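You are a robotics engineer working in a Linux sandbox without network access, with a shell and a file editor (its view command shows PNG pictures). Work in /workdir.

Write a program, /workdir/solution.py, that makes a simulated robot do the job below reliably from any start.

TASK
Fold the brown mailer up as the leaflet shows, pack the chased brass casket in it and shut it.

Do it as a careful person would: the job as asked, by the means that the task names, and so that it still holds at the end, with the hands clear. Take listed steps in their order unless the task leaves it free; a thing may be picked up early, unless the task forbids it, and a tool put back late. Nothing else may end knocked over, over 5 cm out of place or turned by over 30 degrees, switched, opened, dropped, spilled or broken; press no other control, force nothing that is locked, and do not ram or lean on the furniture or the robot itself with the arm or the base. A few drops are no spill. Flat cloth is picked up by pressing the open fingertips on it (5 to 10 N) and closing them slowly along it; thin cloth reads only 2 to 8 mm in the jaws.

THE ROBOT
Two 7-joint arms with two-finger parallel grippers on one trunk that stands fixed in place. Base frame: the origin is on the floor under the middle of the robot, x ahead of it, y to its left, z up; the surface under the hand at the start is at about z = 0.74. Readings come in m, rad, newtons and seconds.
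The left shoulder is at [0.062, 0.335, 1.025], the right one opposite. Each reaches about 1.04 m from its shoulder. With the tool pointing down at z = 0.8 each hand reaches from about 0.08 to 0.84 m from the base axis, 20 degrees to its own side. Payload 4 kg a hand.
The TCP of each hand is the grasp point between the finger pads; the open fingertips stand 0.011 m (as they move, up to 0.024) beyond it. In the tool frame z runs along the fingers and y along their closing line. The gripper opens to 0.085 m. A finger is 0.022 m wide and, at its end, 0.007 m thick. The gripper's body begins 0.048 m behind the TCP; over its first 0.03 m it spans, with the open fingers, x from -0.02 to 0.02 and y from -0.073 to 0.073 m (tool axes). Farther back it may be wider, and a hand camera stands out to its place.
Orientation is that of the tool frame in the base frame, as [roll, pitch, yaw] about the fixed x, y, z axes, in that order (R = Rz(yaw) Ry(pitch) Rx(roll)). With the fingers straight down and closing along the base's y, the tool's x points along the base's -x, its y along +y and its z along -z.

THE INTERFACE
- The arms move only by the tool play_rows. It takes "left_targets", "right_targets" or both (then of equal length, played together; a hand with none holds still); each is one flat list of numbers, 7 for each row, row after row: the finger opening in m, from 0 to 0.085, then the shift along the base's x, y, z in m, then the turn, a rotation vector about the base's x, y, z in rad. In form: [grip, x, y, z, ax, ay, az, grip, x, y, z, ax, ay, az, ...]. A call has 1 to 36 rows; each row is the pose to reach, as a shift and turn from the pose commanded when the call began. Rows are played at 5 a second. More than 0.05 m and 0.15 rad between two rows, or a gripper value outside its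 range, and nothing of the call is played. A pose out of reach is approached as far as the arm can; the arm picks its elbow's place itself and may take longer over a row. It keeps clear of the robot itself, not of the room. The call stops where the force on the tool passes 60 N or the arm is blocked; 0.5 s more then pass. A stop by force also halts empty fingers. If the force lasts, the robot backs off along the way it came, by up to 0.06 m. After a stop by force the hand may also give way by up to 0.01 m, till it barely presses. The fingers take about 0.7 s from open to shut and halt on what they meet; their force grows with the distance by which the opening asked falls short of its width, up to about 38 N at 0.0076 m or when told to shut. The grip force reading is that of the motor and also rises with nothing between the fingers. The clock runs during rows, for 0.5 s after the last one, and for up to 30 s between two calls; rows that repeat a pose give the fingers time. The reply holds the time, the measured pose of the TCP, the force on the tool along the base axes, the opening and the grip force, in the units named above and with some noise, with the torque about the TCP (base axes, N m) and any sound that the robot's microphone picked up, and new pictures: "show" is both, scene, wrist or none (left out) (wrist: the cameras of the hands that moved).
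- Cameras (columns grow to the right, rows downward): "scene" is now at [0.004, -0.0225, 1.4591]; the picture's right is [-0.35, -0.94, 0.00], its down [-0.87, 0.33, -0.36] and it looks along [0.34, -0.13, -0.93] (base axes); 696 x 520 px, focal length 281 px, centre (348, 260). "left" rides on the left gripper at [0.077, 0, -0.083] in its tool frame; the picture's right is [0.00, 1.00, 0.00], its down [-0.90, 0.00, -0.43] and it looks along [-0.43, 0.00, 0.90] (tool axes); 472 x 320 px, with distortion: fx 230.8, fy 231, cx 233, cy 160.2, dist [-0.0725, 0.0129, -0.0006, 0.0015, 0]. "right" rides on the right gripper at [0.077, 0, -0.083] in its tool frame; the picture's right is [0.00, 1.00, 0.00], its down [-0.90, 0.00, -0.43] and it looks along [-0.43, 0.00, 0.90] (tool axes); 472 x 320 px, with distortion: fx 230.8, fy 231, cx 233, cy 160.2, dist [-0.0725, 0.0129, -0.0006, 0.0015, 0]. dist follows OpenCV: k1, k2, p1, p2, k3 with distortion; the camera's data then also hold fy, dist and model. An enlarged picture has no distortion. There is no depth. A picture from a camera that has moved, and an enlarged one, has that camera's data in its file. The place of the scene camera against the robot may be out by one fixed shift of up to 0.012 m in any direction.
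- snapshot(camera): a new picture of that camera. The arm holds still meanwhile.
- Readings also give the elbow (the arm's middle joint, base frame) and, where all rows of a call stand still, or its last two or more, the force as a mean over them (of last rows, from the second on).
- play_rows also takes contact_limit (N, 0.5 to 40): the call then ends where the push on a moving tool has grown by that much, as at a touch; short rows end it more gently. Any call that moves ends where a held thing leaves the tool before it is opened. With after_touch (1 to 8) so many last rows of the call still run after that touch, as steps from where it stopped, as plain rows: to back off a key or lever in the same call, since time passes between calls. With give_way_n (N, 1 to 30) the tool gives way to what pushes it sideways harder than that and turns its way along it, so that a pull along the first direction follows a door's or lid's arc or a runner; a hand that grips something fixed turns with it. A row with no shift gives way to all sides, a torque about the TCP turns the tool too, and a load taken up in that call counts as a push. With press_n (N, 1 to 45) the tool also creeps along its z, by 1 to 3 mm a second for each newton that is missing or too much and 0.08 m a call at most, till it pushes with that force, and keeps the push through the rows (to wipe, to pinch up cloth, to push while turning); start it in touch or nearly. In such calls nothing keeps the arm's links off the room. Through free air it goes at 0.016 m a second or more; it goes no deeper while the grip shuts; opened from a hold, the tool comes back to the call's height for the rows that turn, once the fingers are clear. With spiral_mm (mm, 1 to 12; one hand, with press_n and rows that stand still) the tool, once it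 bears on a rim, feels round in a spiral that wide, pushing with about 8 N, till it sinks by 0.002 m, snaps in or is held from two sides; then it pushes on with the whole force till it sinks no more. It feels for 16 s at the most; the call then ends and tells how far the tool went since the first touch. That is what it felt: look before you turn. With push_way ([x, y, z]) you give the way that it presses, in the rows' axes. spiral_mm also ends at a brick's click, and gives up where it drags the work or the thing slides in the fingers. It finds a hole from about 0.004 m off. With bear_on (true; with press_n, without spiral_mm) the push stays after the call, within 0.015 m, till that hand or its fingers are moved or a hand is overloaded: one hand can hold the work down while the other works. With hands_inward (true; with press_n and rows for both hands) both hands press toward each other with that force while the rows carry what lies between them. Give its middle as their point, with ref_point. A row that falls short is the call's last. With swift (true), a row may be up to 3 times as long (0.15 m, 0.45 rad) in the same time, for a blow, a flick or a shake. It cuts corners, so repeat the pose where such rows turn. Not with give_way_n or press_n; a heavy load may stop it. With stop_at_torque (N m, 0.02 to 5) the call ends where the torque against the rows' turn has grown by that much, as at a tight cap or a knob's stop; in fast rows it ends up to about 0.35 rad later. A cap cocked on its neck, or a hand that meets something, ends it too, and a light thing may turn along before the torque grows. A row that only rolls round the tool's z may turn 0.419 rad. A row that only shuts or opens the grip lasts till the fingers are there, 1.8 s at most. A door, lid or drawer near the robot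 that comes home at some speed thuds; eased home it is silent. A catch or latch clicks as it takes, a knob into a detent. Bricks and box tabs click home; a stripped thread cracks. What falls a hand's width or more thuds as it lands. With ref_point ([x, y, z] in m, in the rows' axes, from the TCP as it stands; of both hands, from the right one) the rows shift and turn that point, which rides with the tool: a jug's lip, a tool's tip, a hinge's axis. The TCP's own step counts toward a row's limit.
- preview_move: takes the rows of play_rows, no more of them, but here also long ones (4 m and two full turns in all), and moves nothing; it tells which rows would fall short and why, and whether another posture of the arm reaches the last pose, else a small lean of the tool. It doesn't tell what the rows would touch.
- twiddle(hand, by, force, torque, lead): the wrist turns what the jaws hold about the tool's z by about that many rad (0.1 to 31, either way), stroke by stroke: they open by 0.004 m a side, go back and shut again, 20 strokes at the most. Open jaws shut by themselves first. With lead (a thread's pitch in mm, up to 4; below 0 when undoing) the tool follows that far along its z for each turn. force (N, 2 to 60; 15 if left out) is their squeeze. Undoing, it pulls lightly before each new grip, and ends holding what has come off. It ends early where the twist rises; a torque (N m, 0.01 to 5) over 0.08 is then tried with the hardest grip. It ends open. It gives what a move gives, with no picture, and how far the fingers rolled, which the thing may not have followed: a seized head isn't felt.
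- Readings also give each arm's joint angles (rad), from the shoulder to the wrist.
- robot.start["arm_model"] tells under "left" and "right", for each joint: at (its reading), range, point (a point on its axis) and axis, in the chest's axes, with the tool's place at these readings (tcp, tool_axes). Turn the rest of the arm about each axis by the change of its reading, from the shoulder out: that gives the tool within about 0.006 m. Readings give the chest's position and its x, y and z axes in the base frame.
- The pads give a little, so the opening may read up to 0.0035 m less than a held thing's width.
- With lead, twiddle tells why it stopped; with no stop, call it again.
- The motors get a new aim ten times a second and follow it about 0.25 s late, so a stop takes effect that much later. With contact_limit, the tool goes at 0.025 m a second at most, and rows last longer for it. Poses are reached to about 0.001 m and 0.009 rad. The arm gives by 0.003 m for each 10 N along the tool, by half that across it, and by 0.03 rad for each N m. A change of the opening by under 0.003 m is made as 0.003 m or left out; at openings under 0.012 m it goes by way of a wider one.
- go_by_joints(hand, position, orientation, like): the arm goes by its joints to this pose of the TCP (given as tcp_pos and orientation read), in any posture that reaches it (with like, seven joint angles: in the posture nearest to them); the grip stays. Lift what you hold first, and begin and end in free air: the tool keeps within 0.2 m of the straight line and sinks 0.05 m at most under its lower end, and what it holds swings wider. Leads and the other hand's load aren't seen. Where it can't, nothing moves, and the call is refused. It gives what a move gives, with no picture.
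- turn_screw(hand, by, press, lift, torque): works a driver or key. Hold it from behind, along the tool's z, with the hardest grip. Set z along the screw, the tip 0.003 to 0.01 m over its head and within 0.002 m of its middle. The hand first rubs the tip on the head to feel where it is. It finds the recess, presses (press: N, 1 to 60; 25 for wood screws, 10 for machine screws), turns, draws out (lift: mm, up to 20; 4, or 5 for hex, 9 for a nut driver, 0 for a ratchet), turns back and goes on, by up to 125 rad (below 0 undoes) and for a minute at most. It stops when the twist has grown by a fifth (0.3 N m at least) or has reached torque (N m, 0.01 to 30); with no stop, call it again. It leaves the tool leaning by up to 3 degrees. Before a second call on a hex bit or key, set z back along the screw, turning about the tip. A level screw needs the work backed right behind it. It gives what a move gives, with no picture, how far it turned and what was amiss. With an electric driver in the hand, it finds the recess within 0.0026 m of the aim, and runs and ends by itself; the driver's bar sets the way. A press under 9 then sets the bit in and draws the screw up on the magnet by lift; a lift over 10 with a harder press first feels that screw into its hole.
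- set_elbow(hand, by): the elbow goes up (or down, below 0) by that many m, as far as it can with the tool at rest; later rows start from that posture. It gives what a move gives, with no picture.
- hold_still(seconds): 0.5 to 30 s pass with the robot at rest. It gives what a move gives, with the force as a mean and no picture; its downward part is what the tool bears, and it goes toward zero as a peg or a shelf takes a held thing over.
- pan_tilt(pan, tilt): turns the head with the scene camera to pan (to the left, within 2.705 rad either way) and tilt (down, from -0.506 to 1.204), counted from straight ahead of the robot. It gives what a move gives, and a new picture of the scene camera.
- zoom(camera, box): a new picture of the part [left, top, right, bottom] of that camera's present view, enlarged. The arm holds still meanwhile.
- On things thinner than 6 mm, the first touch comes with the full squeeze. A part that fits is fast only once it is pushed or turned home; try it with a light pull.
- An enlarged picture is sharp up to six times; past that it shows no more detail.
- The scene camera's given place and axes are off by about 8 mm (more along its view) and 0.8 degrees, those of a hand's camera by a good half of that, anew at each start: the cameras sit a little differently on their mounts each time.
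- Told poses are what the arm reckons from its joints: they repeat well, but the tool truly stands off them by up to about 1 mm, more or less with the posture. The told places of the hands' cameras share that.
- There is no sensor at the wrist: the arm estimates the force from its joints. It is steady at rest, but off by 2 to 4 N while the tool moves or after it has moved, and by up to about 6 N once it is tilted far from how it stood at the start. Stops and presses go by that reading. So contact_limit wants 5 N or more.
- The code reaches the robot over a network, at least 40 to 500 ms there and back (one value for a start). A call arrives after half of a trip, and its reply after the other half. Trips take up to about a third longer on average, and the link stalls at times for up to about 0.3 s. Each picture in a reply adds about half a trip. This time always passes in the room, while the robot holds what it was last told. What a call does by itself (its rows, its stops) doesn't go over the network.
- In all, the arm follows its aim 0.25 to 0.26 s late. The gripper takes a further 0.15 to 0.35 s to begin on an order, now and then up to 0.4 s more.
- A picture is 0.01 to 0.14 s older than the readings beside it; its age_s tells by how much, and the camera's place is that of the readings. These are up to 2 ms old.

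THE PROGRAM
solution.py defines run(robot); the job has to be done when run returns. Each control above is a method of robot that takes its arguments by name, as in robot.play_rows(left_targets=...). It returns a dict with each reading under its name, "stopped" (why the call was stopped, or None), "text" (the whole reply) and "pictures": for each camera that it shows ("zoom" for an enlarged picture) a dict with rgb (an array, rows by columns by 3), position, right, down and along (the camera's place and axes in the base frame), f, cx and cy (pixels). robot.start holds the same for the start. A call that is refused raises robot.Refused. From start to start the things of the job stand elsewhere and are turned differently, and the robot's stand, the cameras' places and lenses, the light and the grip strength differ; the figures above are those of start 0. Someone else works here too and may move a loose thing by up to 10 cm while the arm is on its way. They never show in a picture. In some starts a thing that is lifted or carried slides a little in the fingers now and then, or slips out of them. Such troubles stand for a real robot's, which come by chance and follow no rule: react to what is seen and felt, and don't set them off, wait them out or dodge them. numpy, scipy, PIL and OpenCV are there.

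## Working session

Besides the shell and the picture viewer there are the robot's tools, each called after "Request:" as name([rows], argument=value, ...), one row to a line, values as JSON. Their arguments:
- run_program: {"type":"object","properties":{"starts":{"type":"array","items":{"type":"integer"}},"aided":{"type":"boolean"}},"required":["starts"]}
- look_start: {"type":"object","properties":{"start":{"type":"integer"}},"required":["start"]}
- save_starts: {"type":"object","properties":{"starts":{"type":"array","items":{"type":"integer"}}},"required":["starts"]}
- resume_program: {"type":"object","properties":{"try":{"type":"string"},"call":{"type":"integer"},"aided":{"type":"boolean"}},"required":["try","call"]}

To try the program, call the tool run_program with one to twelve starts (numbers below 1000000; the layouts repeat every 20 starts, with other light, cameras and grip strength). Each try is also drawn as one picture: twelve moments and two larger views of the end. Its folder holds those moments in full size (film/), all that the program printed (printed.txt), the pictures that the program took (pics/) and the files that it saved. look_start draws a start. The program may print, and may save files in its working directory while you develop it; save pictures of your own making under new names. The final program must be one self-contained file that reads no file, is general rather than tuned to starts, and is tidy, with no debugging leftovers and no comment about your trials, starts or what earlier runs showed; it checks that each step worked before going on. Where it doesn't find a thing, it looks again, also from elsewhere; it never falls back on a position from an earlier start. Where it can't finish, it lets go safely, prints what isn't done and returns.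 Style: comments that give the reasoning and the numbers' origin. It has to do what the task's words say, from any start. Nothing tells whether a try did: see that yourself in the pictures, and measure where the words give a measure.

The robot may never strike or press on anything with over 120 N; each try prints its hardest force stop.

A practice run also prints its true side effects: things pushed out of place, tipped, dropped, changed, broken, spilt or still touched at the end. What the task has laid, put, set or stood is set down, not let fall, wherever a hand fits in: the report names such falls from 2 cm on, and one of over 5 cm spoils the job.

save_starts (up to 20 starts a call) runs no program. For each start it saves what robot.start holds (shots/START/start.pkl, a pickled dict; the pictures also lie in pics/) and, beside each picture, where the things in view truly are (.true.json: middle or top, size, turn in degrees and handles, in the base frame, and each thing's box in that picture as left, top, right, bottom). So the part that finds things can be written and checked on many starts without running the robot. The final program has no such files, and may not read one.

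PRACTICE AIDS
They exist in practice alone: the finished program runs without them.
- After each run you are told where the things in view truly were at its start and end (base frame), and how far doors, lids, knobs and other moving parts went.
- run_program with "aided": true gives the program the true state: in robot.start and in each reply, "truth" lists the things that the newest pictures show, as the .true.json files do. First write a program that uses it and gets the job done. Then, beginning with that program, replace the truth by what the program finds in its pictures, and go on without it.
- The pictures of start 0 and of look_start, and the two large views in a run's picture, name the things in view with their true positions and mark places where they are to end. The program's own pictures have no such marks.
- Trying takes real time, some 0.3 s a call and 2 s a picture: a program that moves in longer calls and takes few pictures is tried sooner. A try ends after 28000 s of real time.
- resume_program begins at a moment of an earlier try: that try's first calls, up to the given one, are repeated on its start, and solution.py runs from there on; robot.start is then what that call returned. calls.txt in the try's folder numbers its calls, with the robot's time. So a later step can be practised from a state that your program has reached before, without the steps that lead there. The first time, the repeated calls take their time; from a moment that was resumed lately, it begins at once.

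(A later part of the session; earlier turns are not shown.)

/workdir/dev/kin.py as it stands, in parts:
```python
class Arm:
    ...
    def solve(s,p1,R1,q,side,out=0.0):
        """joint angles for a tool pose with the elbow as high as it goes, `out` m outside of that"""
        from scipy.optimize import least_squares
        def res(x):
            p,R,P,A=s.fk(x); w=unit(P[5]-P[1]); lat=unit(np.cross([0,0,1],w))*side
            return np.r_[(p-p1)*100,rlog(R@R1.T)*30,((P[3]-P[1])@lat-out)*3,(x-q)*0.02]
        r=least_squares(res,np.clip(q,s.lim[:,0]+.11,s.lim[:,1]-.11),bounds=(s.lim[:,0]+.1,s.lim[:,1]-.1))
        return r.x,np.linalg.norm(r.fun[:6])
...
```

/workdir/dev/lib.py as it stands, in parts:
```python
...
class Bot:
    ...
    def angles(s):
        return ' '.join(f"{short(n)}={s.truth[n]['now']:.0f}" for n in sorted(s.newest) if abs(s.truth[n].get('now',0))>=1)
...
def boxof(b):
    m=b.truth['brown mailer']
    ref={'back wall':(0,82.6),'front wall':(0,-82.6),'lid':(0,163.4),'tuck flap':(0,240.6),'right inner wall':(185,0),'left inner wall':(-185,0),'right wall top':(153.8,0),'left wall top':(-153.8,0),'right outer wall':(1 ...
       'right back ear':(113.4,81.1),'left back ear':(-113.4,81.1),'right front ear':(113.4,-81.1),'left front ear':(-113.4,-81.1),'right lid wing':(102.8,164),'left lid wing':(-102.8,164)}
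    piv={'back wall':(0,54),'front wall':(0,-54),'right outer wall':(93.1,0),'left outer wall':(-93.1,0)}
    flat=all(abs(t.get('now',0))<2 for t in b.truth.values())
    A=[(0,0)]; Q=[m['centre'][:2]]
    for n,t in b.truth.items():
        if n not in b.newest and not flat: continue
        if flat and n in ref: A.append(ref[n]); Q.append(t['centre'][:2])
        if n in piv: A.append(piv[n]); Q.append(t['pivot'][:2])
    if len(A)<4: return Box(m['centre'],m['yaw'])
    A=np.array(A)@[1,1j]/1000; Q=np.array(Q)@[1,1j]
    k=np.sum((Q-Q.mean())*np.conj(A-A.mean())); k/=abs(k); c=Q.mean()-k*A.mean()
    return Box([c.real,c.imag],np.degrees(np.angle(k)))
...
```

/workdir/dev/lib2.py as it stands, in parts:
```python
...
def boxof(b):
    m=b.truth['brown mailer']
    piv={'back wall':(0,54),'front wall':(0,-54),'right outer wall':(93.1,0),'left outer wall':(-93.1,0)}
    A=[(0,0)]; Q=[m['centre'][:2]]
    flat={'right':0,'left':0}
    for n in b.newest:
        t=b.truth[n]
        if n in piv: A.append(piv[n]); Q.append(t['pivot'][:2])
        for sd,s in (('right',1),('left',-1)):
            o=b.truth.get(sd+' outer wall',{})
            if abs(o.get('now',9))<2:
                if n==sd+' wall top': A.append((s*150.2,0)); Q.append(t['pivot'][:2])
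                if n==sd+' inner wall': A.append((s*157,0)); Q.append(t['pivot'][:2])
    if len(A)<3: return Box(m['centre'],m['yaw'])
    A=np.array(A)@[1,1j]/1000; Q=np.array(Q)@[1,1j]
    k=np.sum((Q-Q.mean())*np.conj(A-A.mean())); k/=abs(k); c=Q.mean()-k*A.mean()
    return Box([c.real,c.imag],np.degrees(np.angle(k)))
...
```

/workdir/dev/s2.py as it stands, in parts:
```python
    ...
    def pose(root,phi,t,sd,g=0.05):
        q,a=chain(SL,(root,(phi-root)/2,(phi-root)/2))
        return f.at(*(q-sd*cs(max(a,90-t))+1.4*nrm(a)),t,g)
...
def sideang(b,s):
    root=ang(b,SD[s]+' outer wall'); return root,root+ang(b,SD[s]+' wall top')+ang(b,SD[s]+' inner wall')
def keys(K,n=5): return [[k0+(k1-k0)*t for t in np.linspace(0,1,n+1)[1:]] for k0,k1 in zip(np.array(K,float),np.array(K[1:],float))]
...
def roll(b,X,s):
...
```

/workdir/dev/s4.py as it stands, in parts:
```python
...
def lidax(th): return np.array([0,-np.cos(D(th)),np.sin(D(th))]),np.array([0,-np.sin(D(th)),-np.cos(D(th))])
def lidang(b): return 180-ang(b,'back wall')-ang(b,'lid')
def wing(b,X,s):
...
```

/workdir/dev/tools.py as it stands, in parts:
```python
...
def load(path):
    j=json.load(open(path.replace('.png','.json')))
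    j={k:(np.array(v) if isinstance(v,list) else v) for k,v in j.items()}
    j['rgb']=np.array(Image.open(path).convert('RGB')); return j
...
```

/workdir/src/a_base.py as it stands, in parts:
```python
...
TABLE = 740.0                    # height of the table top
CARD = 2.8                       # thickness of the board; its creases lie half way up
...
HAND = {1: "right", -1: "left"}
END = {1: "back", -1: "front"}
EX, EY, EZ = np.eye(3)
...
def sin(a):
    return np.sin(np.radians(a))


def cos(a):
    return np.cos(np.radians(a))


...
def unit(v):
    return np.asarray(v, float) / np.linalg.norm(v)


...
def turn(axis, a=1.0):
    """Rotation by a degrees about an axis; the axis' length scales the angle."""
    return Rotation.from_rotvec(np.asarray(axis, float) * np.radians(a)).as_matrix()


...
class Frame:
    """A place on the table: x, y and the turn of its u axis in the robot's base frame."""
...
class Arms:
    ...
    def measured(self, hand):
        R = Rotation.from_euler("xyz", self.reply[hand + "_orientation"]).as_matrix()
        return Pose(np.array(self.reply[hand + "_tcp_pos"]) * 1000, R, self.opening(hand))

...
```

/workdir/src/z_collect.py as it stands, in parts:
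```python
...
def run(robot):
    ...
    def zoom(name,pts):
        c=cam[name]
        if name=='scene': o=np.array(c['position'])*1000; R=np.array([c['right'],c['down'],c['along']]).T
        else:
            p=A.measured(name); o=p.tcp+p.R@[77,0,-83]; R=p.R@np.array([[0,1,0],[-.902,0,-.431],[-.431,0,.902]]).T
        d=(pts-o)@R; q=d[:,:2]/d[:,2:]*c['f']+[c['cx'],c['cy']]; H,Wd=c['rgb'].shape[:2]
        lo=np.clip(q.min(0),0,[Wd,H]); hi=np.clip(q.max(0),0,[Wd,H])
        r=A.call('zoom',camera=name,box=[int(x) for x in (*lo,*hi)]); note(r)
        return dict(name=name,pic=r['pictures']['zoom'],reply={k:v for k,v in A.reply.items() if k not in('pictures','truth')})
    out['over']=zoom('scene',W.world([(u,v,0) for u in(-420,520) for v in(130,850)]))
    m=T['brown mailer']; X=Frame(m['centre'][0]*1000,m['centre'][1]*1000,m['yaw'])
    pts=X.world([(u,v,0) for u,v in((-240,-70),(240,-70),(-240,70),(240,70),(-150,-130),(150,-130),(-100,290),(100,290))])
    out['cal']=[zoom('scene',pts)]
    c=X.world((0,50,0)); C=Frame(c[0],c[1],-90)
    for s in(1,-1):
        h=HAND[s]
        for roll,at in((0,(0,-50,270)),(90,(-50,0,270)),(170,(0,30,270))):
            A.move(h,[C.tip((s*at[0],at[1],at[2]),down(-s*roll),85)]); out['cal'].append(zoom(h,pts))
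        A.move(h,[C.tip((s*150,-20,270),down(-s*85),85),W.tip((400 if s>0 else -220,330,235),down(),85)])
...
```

View /workdir/pics/m.png

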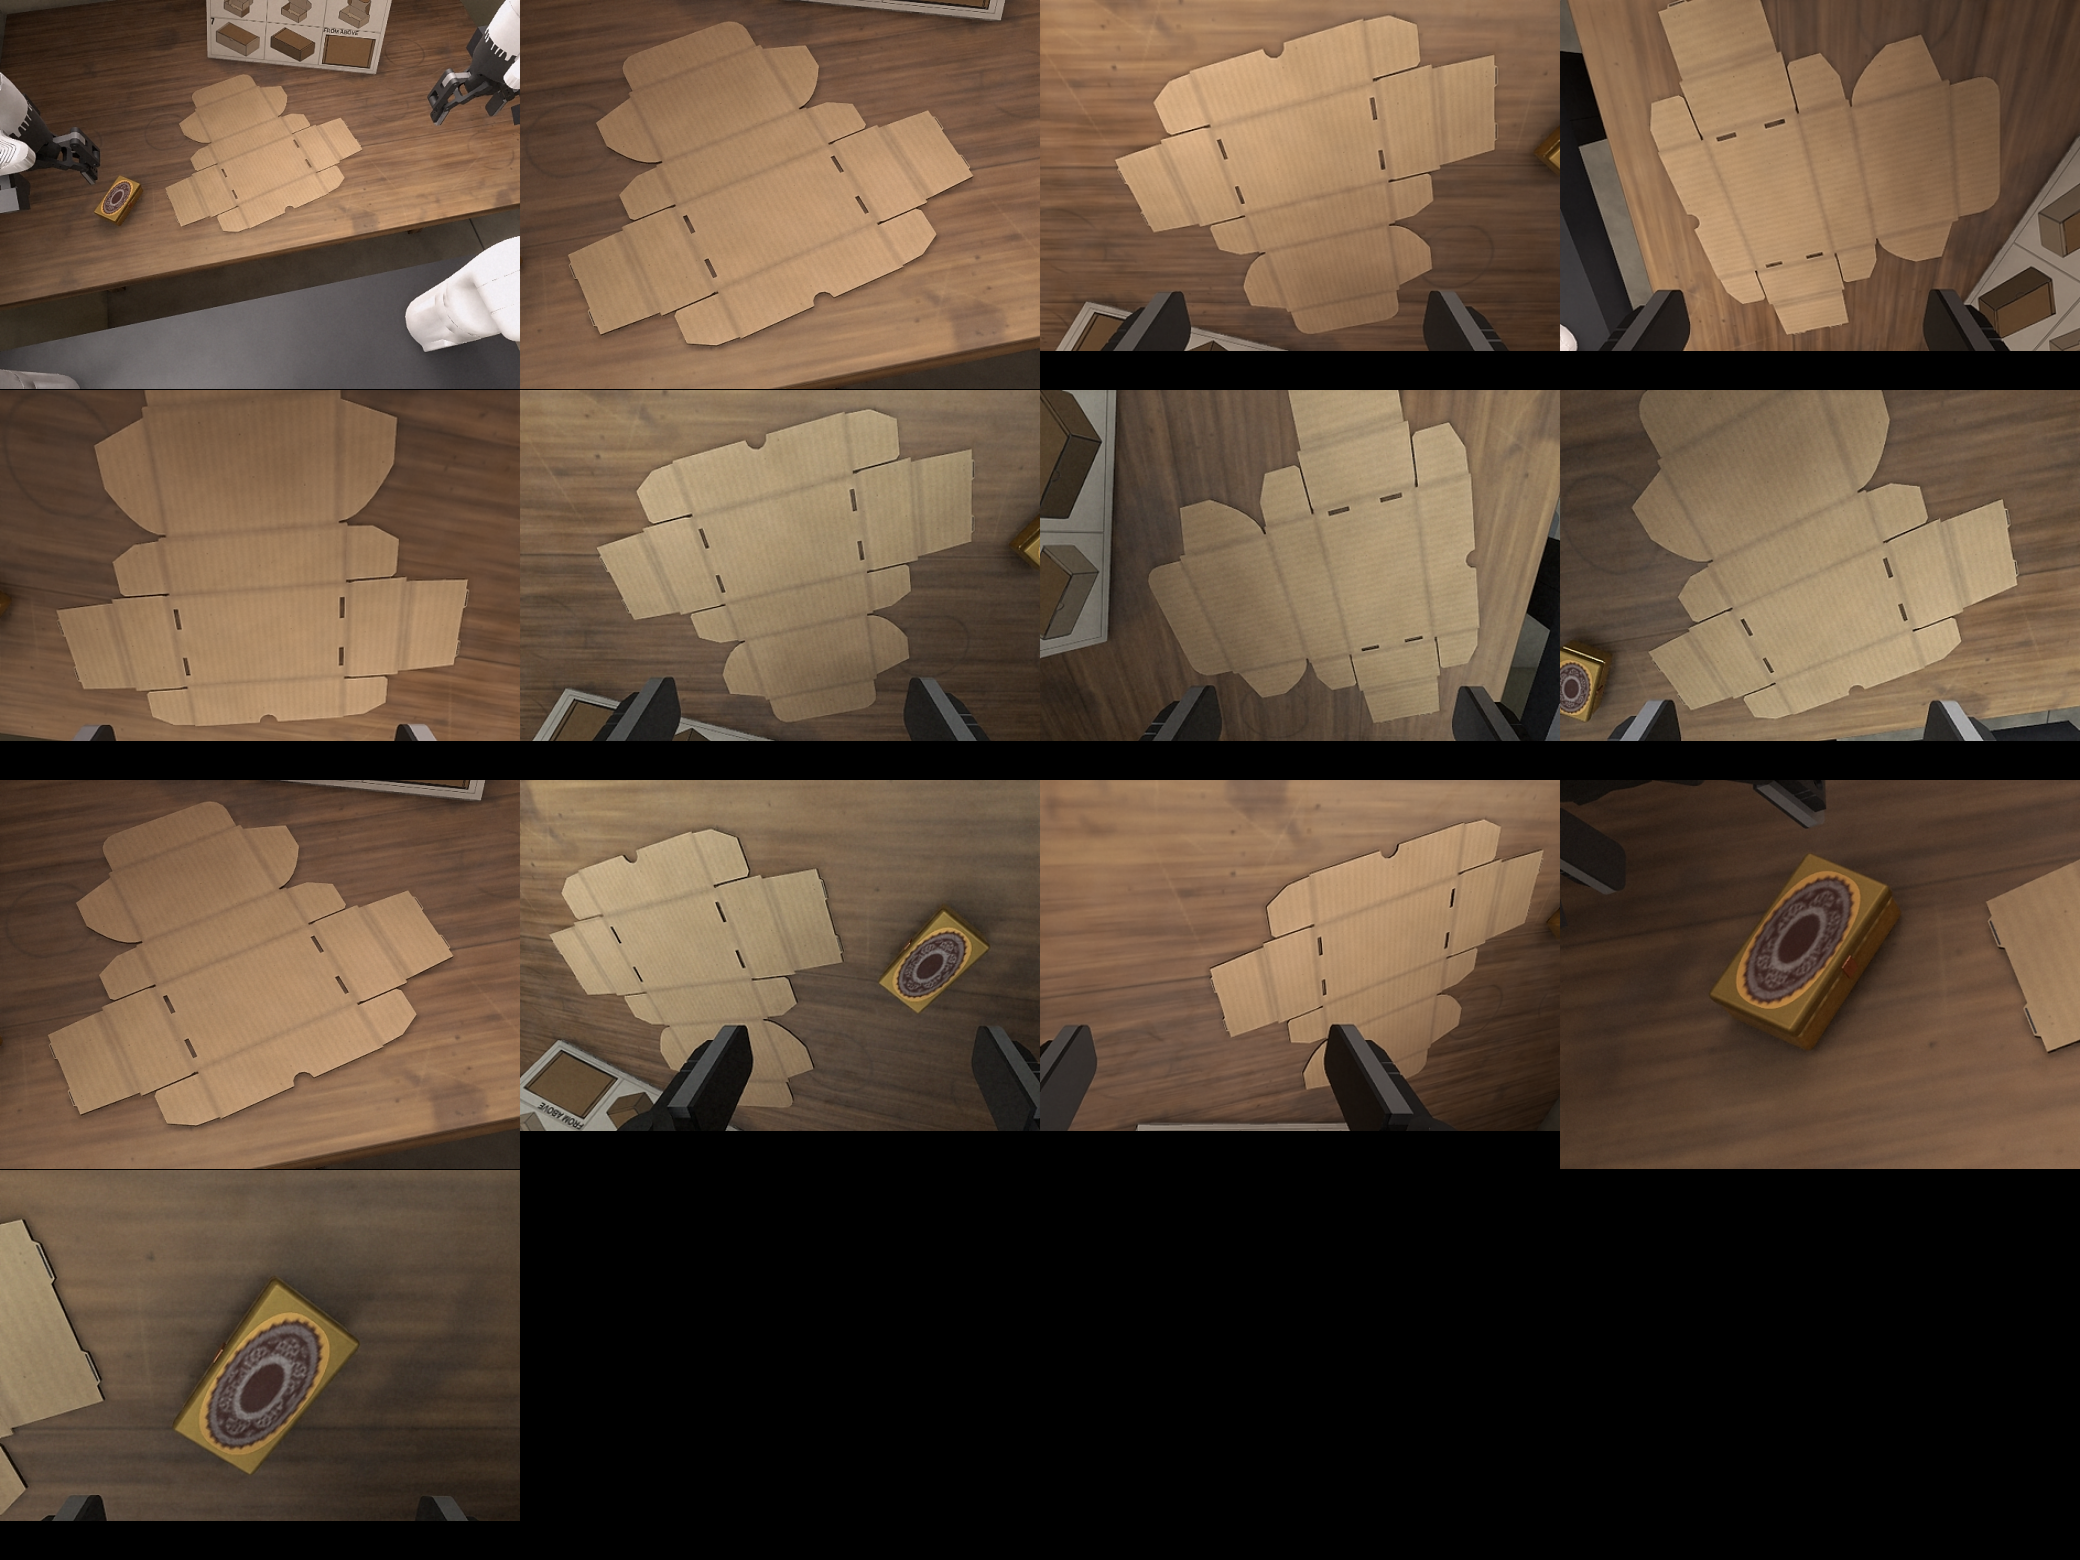

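```bash
cd /workdir; cat > src/b_vision.py <<'E'

# ---------------------------------------------------------------- the mailer's shape

Panel = namedtuple("Panel", "parent hinge out outline")


def blank_panels():
    """The flat blank as measured in pictures: each panel's parent, a point of its crease, the way
    from that crease into it, and its outline."""
    def both(half):
        return half + [(-u, v) for u, v in half[::-1]]

    notch = [(10.5 * sin(a), -111 + 10.5 * cos(a)) for a in (0, 30, 60, 90)]
    corner = [(56.5 + 22 * cos(a), 243.5 + 22 * sin(a)) for a in (0, 22, 45, 68, 90)]
    panels = {
        "base": Panel(None, (0, 0), (0, 1), both([(93, -54), (93, 54)])),
        "front wall": Panel("base", (0, -54), (0, -1), both(notch + [(90, -111), (90, -54)])),
        "back wall": Panel("base", (0, 54), (0, 1), both([(90, 54), (90, 111)])),
        "lid": Panel("back wall", (0, 111), (0, 1), both([(82, 111), (82, 215.5)])),
        "tuck": Panel("lid", (0, 215.5), (0, 1), both([(78.5, 215.5)] + corner)),
    }
    inner = [(157, 52.5), (213.4, 49), (213.4, 40), (216.5, 38), (216.5, 19), (213.4, 17)]
    wing = [(82, 114), (100, 119), (110, 130), (120, 142), (130, 158), (130, 193), (82, 212)]
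    for s, side in HAND.items():
        def add(name, parent, u, outline):
            panels[f"{side} {name}"] = Panel(parent, (s * u, 0), (s, 0), [(s * a, b) for a, b in outline])

        for e, end in END.items():
            add(f"{end} ear", f"{end} wall", 90,
                [(u, e * v) for u, v in ((90, 57), (140, 57), (140, 92), (120, 107), (90, 108))])
        add("outer wall", "base", 93, [(93, 56), (150, 56), (150, -56), (93, -56)])
        add("wall top", f"{side} outer wall", 150, [(150, 52.5), (157, 52.5), (157, -52.5), (150, -52.5)])
        add("inner wall", f"{side} wall top", 157, inner + [(u, -v) for u, v in inner[::-1]])
        add("wing", "lid", 82, wing)
    return panels


class Shape:
    """The jointed blank. Its state is x, y, yaw and then the fold of each panel against its parent."""

    def __init__(self):
        self.panels = blank_panels()
        self.names = list(self.panels)
        self.parent = [self.names.index(p.parent) if p.parent else -1 for p in self.panels.values()]
        self.hinge = np.array([(*p.hinge, CARD / 2) for p in self.panels.values()])
        self.axis = np.array([np.cross((*p.out, 0), EZ) for p in self.panels.values()])
        self.map = np.full((600, 600), 255, np.uint8)       # which panel lies where, 1 mm a cell
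        for k, p in enumerate(self.panels.values()):
            cv2.fillPoly(self.map, [np.int32((np.array(p.outline) + 300) * 16)], k, shift=4)
        samples = []
        for k, p in enumerate(self.panels.values()):
            ring = np.array(p.outline, float)
            for a, b in zip(ring, np.roll(ring, -1, 0)):
                n = int(np.linalg.norm(b - a) / 5 + 0.3)
                for t in (np.arange(n) + 0.5) / max(n, 1):
                    point, along = a + (b - a) * t, unit(b - a)
                    out = np.array([along[1], -along[0]])
                    out *= -1 if self.panel_at(point + 2.5 * out) == k else 1
                    beyond = self.panel_at(point + 2.5 * out)
                    if beyond == 255 or self.parent[beyond] != k:   # a crease counts with its child only
                        samples.append((k, beyond == self.parent[k], *point, CARD / 2, *along, 0, *out, 0))
        samples = np.array(samples)
        self.owner, self.crease = samples[:, 0].astype(int), samples[:, 1] > 0
        self.points, self.along, self.out = np.split(samples[:, 2:], 3, 1)

    def index(self, name):
        return 2 + self.names.index(name)

    def panel_at(self, points):
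        cell = np.clip(np.rint(points[..., :2] + 300), 0, 599).astype(int)
        return self.map[cell[..., 1], cell[..., 0]]

    def placed(self, state):
        """Rotation and shift that take each panel from the flat blank to where it is."""
        folds = Rotation.from_rotvec(self.axis * np.radians(state[2:, None])).as_matrix()
        frame = Frame(*state[:3])
        R, t = [frame.R], [frame.origin]
        for fold, parent, hinge in list(zip(folds, self.parent, self.hinge))[1:]:
            R.append(R[parent] @ fold)
            t.append(t[parent] + R[parent] @ (hinge - fold @ hinge))
        return np.array(R), np.array(t)

    def world(self, placed, owner, points):
        return np.einsum("nij,nj->ni", placed[0][owner], points) + placed[1][owner]

    def edges(self, state, view):
        """The edge samples that a view shows: their numbers, places on the flat blank, places in
        the room and directions."""
        R, t = placed = self.placed(state)
        eye = np.einsum("kji,kj->ki", R, view.eye - t)      # the camera as each panel sees it
        to_eye = eye[self.owner] - self.points
        # Where the cut face turns away, the edge seen is that of the nearer skin.
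        skin = self.crease | (np.sum(to_eye * self.out, 1) < 0)
        flat = self.points + np.outer(skin * np.sign(to_eye[:, 2]) * CARD / 2, EZ)
        points = self.world(placed, self.owner, flat)
        shown = view.shows(points) & ~(self.crease & (abs(state[2 + self.owner]) < 30))
        for k in range(len(R)):
            local = (points - t[k]) @ R[k]
            ray = eye[k] - local
            part = (CARD / 2 - local[:, 2]) / np.where(abs(ray[:, 2]) > 1e-6, ray[:, 2], 1e-6)
            between = (part * np.linalg.norm(ray, axis=1) > 4) & (part < 1) & (self.owner != k)
            shown &= ~(between & (self.panel_at(local + part[:, None] * ray) == k))
        chosen = np.flatnonzero(shown)
        along = np.einsum("nij,nj->ni", R[self.owner[chosen]], self.along[chosen])
        return chosen, flat[chosen], points[chosen], along


# ---------------------------------------------------------------- pictures

def sample(image, pixels):
    """An image's values at any array of pixel positions."""
    flat = np.float32(pixels).reshape(-1, 2)
    padded = np.resize(flat, (len(flat) // 4096 + 1, 4096, 2))
    values = cv2.remap(image, padded, None, cv2.INTER_LINEAR)
    return values.reshape(-1, *image.shape[2:])[:len(flat)].reshape(*pixels.shape[:-1], *image.shape[2:])


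def arm_spheres(arms, camera):
    """Centres and radii of balls that cover what of the robot can stand in a camera's way."""
    balls = []
    for hand in HAND.values():
        tcp, R, opening = pose = arms.measured(hand)
        rods = [(pose.tip + R @ (0, s * (opening / 2 + 4), -8), tcp + R @ (0, s * 52, -55), 17) for s in HAND]
        if hand != camera:
            wrist, elbow = tcp + R @ (0, 0, -315), np.array(arms.reply[hand + "_elbow"]) * 1000
            rods += [(tcp + R @ (0, -50, -70), tcp + R @ (0, 50, -70), 28), (tcp + R @ (0, 0, -95), wrist, 55),
                     (tcp + R @ (75, 0, -95), tcp + R @ (45, 0, -160), 42), (wrist, elbow, 60)]
        for a, b, r in rods:
            balls += [(*p, r) for p in np.linspace(a, b, int(np.linalg.norm(b - a) / r * 1.5) + 2)]
    return np.array(balls)


class View:
    """An enlarged (so undistorted) picture, with the correction of its camera's told place."""

    def __init__(self, camera, picture, balls):
        self.camera, self.balls = camera, balls
        self.log = np.log(np.float32(picture["rgb"]) + 8)   # contrast then does not depend on the light
        self.f, self.centre = picture["f"], np.array([picture["cx"], picture["cy"]]) - 0.5
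        self.told = (np.array(picture["position"]) * 1000,
                     np.array([picture["right"], picture["down"], picture["along"]]).T)
        self.tensors = {}
        self.correct(np.zeros(6))

    def correct(self, error):
        eye, axes = self.told
        self.eye, self.axes = eye + axes @ error[:3], axes @ turn(error[3:])

    def project(self, points):
        d = (points - self.eye) @ self.axes
        return self.centre + self.f * d[..., :2] / np.maximum(d[..., 2:], 1)

    def shows(self, points):
        pixels = self.project(points)
        shown = np.all((pixels > 4) & (pixels < np.array(self.log.shape[1::-1]) - 5), -1)
        ray = points - self.eye
        far = np.linalg.norm(ray, axis=-1)
        for ball in self.balls:
            centre = ball[:3] - self.eye
            depth = ray @ centre / far
            shown &= (centre @ centre - depth ** 2 > ball[3] ** 2) | (depth > far + ball[3]) | (depth < 0)
        return shown

    def across(self, points, along):
        """Pixels of edge samples, the unit normals of their edges, and pixels per mm there."""
        pixels = self.project(points)
        step = self.project(points + along) - pixels
        normals = step[..., ::-1] * (1, -1) / (np.linalg.norm(step, axis=-1, keepdims=True) + 1e-9)
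        return pixels, normals, self.f / np.linalg.norm(points - self.eye, axis=-1)

    def contrast(self, pixels, normals, blur):
        """From 0 to 1, how plain an edge with these normals is, in the picture blurred by so many pixels."""
        blur = max(0.5, 2 ** (round(2 * np.log2(blur)) / 2))
        if blur not in self.tensors:
            dy, dx = np.gradient(cv2.GaussianBlur(self.log, (0, 0), blur), axis=(0, 1))
            tensor = np.dstack([(dx * dx - dy * dy).mean(2), (2 * dx * dy).mean(2)]) * 2 * np.pi * (blur ** 2 + 1)
            self.tensors[blur] = cv2.GaussianBlur(np.float32(tensor), (0, 0), blur)
        tensor, (nx, ny) = sample(self.tensors[blur], pixels), np.moveaxis(normals, -1, 0)
        square = np.maximum(tensor[..., 0] * (nx * nx - ny * ny) + tensor[..., 1] * 2 * nx * ny, 0)
        return square / (square + 0.15 ** 2)                # wood grain stays under a step of 15 %

    def plan(self, xs, ys, height=0.0):
        """The level plane so high over the table as seen from above (rows x, columns y), and what of it shows."""
        grid = np.dstack([*np.meshgrid(xs, ys, indexing="ij"), np.full((len(xs), len(ys)), TABLE + height)])
        return sample(self.log, self.project(grid)), self.shows(grid)


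# ---------------------------------------------------------------- fitting the shape to pictures

def plainness(shape, state, views, blur):
    """Sample numbers and contrasts of all edges that the views should show; blur in mm."""
    numbers, values = [np.zeros(0, int)], [np.zeros(0)]
    for view in views:
        chosen, _, points, along = shape.edges(state, view)
        if len(chosen):
            pixels, normals, scale = view.across(points, along)
            numbers.append(chosen)
            values.append(view.contrast(pixels, normals, blur * np.median(scale)))
    return np.concatenate(numbers), np.concatenate(values)


def search_place(shape, state, view, span, swing, step):
    """Tries the shape, folded as it is, on a grid of places within span mm and swing degrees."""
    _, _, points, along = shape.edges(state, view)
    every = len(points) // 130 + 1
    frame = Frame(*state[:3])
    points, along = frame.local(points[::every]), along[::every] @ frame.R
    steps = np.arange(-span, span + 1, step)
    shifts = np.stack(np.meshgrid(steps, steps, [0]), -1).reshape(-1, 1, 3)
    blur = 0.45 * step * view.f / np.linalg.norm(frame.origin - view.eye)
    best = (-1.0, state[:3])
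    for yaw in state[2] + np.arange(-swing, swing + 0.1, step / 3):
        frame = Frame(*state[:2], yaw)
        pixels, normals, _ = view.across(frame.world(points) + shifts, along @ frame.R.T)
        score = view.contrast(pixels, normals, blur).sum(1)
        if score.max() > best[0]:
            best = (score.max(), frame.place + shifts[score.argmax(), 0])
    return np.r_[best[1], state[3:]]


def search_fold(shape, state, views, name, angles):
    """The angle of one crease at which the most of the shape's edges lie on edges in the pictures."""
    scores, state = [], state.copy()
    for state[shape.index(name)] in angles:
        scores.append(np.sum(plainness(shape, state, views, 1.2)[1] - 0.3))
    state[shape.index(name)] = angles[np.argmax(scores)]
    return state


def nearest_edges(shape, state, view, reach):
    """Pairs the shape's edge samples with the plainest nearby edges across them."""
    chosen, flat, points, along = shape.edges(state, view)
    if len(chosen) < 10:
        return None
    pixels, normals, scale = view.across(points, along)
    steps = np.linspace(-2, 2, 41)
    lines = pixels[:, None] + (reach * scale[:, None] * steps)[..., None] * normals[:, None]
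    profile = view.contrast(lines, normals[:, None], max(0.6, reach / 5) * np.median(scale))
    peaks = (profile[:, 1:-1] > profile[:, :-2]) & (profile[:, 1:-1] >= profile[:, 2:])
    merit = peaks * profile[:, 1:-1] * np.exp(-steps[1:-1] ** 2 / 2)
    rows, best = np.arange(len(chosen)), merit.argmax(1) + 1
    weight = profile[rows, best] * (merit.max(1) > 0.05)
    return shape.owner[chosen], flat, lines[rows, best], normals / scale[:, None], weight


def refine(shape, state, views, slack, errors=None, reaches=(6, 4, 2.5, 1.5, 1.2)):
    """Robust least squares of the state, which is trusted to within slack. With errors (for each
    camera a shift and a turn in its own axes) these are fitted too, and changed in place."""
    cameras = list(errors or ())
    prior = np.r_[state, np.zeros(6 * len(cameras))]
    slack = np.r_[slack, np.tile([10, 10, 10, 1, 1, 1], len(cameras))]
    x, free = np.concatenate([state] + [errors[c] for c in cameras]), np.flatnonzero(slack)

    def unpack(x):
        for camera, error in zip(cameras, x[len(state):].reshape(-1, 6)):
            errors[camera] = error
            for view in views:
                if view.camera == camera:
                    view.correct(error)
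        return x[:len(state)]

    def gaps(x, pairs):
        placed = shape.placed(unpack(x))
        return np.concatenate([np.sum((view.project(shape.world(placed, owner, flat)) - found) * normals, 1)
                               for view, (owner, flat, found, normals, _) in pairs])

    for reach in reaches:
        pairs = [(view, nearest_edges(shape, unpack(x), view, reach)) for view in views]
        pairs = [pair for pair in pairs if pair[1]]
        if not pairs:
            break
        gap, weight = gaps(x, pairs), np.concatenate([pair[1][4] for pair in pairs])
        J = np.column_stack([(gaps(x + 0.05 * e, pairs) - gap) / 0.05 for e in np.eye(len(x))[free]])
        change, hold = np.zeros(len(free)), 4 / slack[free] ** 2    # one sample is good to about 2 mm
        for _ in range(6):
            Jw = J.T * weight / (1 + ((gap + J @ change) / (0.5 * reach)) ** 2)
            change = np.linalg.solve(Jw @ J + np.diag(hold), hold * (prior - x)[free] - Jw @ gap)
        x[free] += change
    return unpack(x)

E
cat > dev/vt.py <<'E'
import pickle,sys,time,glob
from PIL import Image
for f in ('a_base','b_vision'): exec(open(f'/workdir/src/{f}.py').read())
np.set_printoptions(precision=2,suppress=True,linewidth=200)
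class FakeArms(Arms):
    def __init__(s,reply): s.reply=reply
def mkview(v): return View(v['name'],v['pic'],arm_spheres(FakeArms(v['reply']),v['name']))
S=Shape()
def draw(view,state,z=2):
    im=np.uint8(np.clip(np.exp(view.log)-8,0,255)); im=cv2.resize(im,None,fx=z,fy=z,interpolation=cv2.INTER_CUBIC)
    ch,_,p,a=S.edges(state,view)
    for q,c in zip(view.project(p),S.crease[ch]): cv2.circle(im,tuple(np.int32((q*z+(z-1)/2)*16)),16,(0,255,255) if c else (0,255,0),-1,cv2.LINE_AA,4)
    return im
def tile(ims,cols,out='/workdir/pics/m.png'):
    W=max(i.shape[1] for i in ims); H=max(i.shape[0] for i in ims); M=np.zeros((H*((len(ims)+cols-1)//cols),W*cols,3),np.uint8)
    for k,i in enumerate(ims): M[k//cols*H:k//cols*H+i.shape[0],k%cols*W:k%cols*W+i.shape[1]]=i
    Image.fromarray(M).save(out)
def truepose(T):
    m=T['brown mailer']; A=[(0,0)]; Q=[m['centre'][:2]]
    ref={'back wall':(0,82.6),'front wall':(0,-82.6),'lid':(0,163.4),'tuck flap':(0,240.6),'right inner wall':(185,0),'left inner wall':(-185,0),'right wall top':(153.8,0),'left wall top':(-153.8,0),'right outer wall':(122,0),'left outer wall':(-122,0),
       'right back ear':(113.4,81.1),'left back ear':(-113.4,81.1),'right front ear':(113.4,-81.1),'left front ear':(-113.4,-81.1),'right lid wing':(102.8,164),'left lid wing':(-102.8,164)}
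    for n,r in ref.items():
        if 'brown mailer '+n in T: A.append(r); Q.append(T['brown mailer '+n]['centre'][:2])
    A=np.array(A)@[1,1j]; Q=np.array(Q)@[1,1j]*1000
    k=np.sum((Q-Q.mean())*np.conj(A-A.mean())); k/=abs(k); c=Q.mean()-k*A.mean()
    return np.array([c.real,c.imag,np.degrees(np.angle(k))])
E
cat > dev/v1.py <<'E'
exec(open('/workdir/dev/vt.py').read())
print(len(S.owner),S.crease.sum())
N=len(S.names)+2
for n in (0,2,8,5):
    d=pickle.load(open(f'/workdir/runs/043_start{n}/data.pkl','rb')); tp=truepose(d['truth'])
    t=time.time(); ov=mkview(d['over']); s=np.zeros(N); s[:3]=(450,-50,-90)
    s=search_place(S,s,ov,260,180,15); t1=time.time()-t; s0=s[:3]-tp
    s=search_place(S,s,ov,15,5,5); sl=np.r_[20,20,5,np.zeros(N-3)]
    s=refine(S,s,[ov],sl); print(n,'coarse',s0,s[:3]-tp,round(t1,1))
    V=[mkview(v) for v in d['cal']]
    for sel in ([0,1,2,3,4,5,6],[0,1,2,4,5],[0,1,3],[0,4,6],[0,1,2]):
        E={c:np.zeros(6) for c in {V[i].camera for i in sel}}; t=time.time()
        x=refine(S,s,[V[i] for i in sel],sl,E,(16,12,8,6,4,2.5,1.5,1.2,1.2)); print('  ',sel,x[:3]-tp,np.mean(plainness(S,x,[V[i] for i in sel],0.8)[1]).round(2),round(time.time()-t,1))
        if len(sel)==7:
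            print('    ',{k:v for k,v in E.items()}); P=[mkview(v) for v in d['park']]
            for v in P: v.correct(E[v.camera])
            print('     park',[refine(S,x,[v],sl)[:3]-tp for v in P])
            x7=x; E7=dict(E)
v=V[0]; v.correct(E7['scene']); X=Frame(*x7[:3])
us=np.arange(-225,225,.25); vs=np.arange(275,-120,-.25); G=np.dstack([*np.meshgrid(us,vs),np.full((len(vs),len(us)),2.8)])
im=np.uint8(np.clip(np.exp(sample(v.log,v.project(X.world(G))))*1.3-8,0,255))
for p in S.points: cv2.circle(im,(int((p[0]+225)*4),int((275-p[1])*4)),1,(0,255,0),-1)
tile([im],1)
E
python3 dev/v1.py
```

```text
748 342
0 coarse [ 0.24 -0.31 -2.98] [ 2.52  2.74 -1.01] 1.0
   [0, 1, 2, 3, 4, 5, 6] [-0.4  -0.24 -0.18] 0.88 0.6
     {'right': array([ 4.96, -3.63,  0.1 ,  0.33,  0.18,  0.52]), 'scene': array([  4.67,   1.78, -10.43,  -0.07,  -0.12,  -0.64]), 'left': array([-2.21,  3.06, -6.57, -0.02, -0.41,  0.5 ])}
     park [array([-0.44, -0.23, -0.19]), array([ 0.48, -1.11, -0.09]), array([ 1.26,  1.41, -0.13])]
   [0, 1, 2, 4, 5] [-0.51 -0.28 -0.16] 0.89 0.2
   [0, 1, 3] [-0.09 -0.21 -0.43] 0.88 0.1
   [0, 4, 6] [-1.1  -0.53 -0.42] 0.89 0.1
   [0, 1, 2] [ 0.83  0.23 -0.34] 0.89 0.1
2 coarse [-2.29  3.42 -0.02] [-3.33 -3.21 -0.31] 1.1
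   [0, 1, 2, 3, 4, 5, 6] [-0.33  0.6   0.13] 0.89 0.5
     {'right': array([ 2.27,  2.04, -3.96, -0.14, -0.15,  0.08]), 'scene': array([-0.83, -5.43,  5.24, -0.18, -0.21, -0.62]), 'left': array([-4.  ,  3.97,  1.74,  0.03, -0.29, -0.11])}
     park [array([-0.35,  0.69,  0.08]), array([ 1.03, -0.27,  0.15]), array([-0.12,  2.12,  0.19])]
   [0, 1, 2, 4, 5] [-0.11  0.88 -0.08] 0.89 0.2
   [0, 1, 3] [-0.36  0.25 -0.1 ] 0.89 0.1
   [0, 4, 6] [ 0.58  1.25 -0.21] 0.91 0.1
   [0, 1, 2] [-0.65  0.66 -0.14] 0.9 0.1
8 coarse [-6.19 -1.21  1.96] [-11.     5.18  -0.67] 1.0
   [0, 1, 2, 3, 4, 5, 6] [-0.07 -0.72 -0.02] 0.85 0.5
     {'right': array([ 0.42, -0.62, -1.7 , -0.2 , -0.39,  0.15]), 'scene': array([ 3.6 , -5.53, -0.69,  0.43, -0.02, -0.59]), 'left': array([ 3.95,  2.83, -1.4 ,  0.48, -0.02,  0.32])}
     park [array([-0.13, -0.66, -0.07]), array([ 0.31, -1.88, -0.15]), array([0.05, 0.47, 0.04])]
   [0, 1, 2, 4, 5] [-0.09 -0.74 -0.  ] 0.86 0.2
   [0, 1, 3] [ 0.08  0.03 -0.28] 0.83 0.1
   [0, 4, 6] [-0.95 -1.23 -0.21] 0.89 0.1
   [0, 1, 2] [ 0.51  0.08 -0.29] 0.84 0.1
5 coarse [13.64  2.55  0.9 ] [8.79 5.98 0.71] 1.0
   [0, 1, 2, 3, 4, 5, 6] [0.39 0.3  0.06] 0.89 0.5
     {'right': array([ 3.2 ,  0.91,  7.99, -0.01, -0.32,  0.12]), 'scene': array([  1.74,  -1.9 , -16.99,  -0.49,   0.55,  -0.12]), 'left': array([-2.93,  0.63,  3.9 ,  0.05,  0.5 , -0.12])}
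     park [array([ 0.66,  0.38, -0.  ]), array([ 0.72, -0.17,  0.23]), array([0.33, 1.68, 0.11])]
   [0, 1, 2, 4, 5] [0.55 0.12 0.12] 0.9 0.2
   [0, 1, 3] [0.29 0.13 0.2 ] 0.89 0.1
   [0, 4, 6] [ 0.5   0.59 -0.09] 0.9 0.1
   [0, 1, 2] [ 0.42 -0.08  0.22] 0.89 0.1
```

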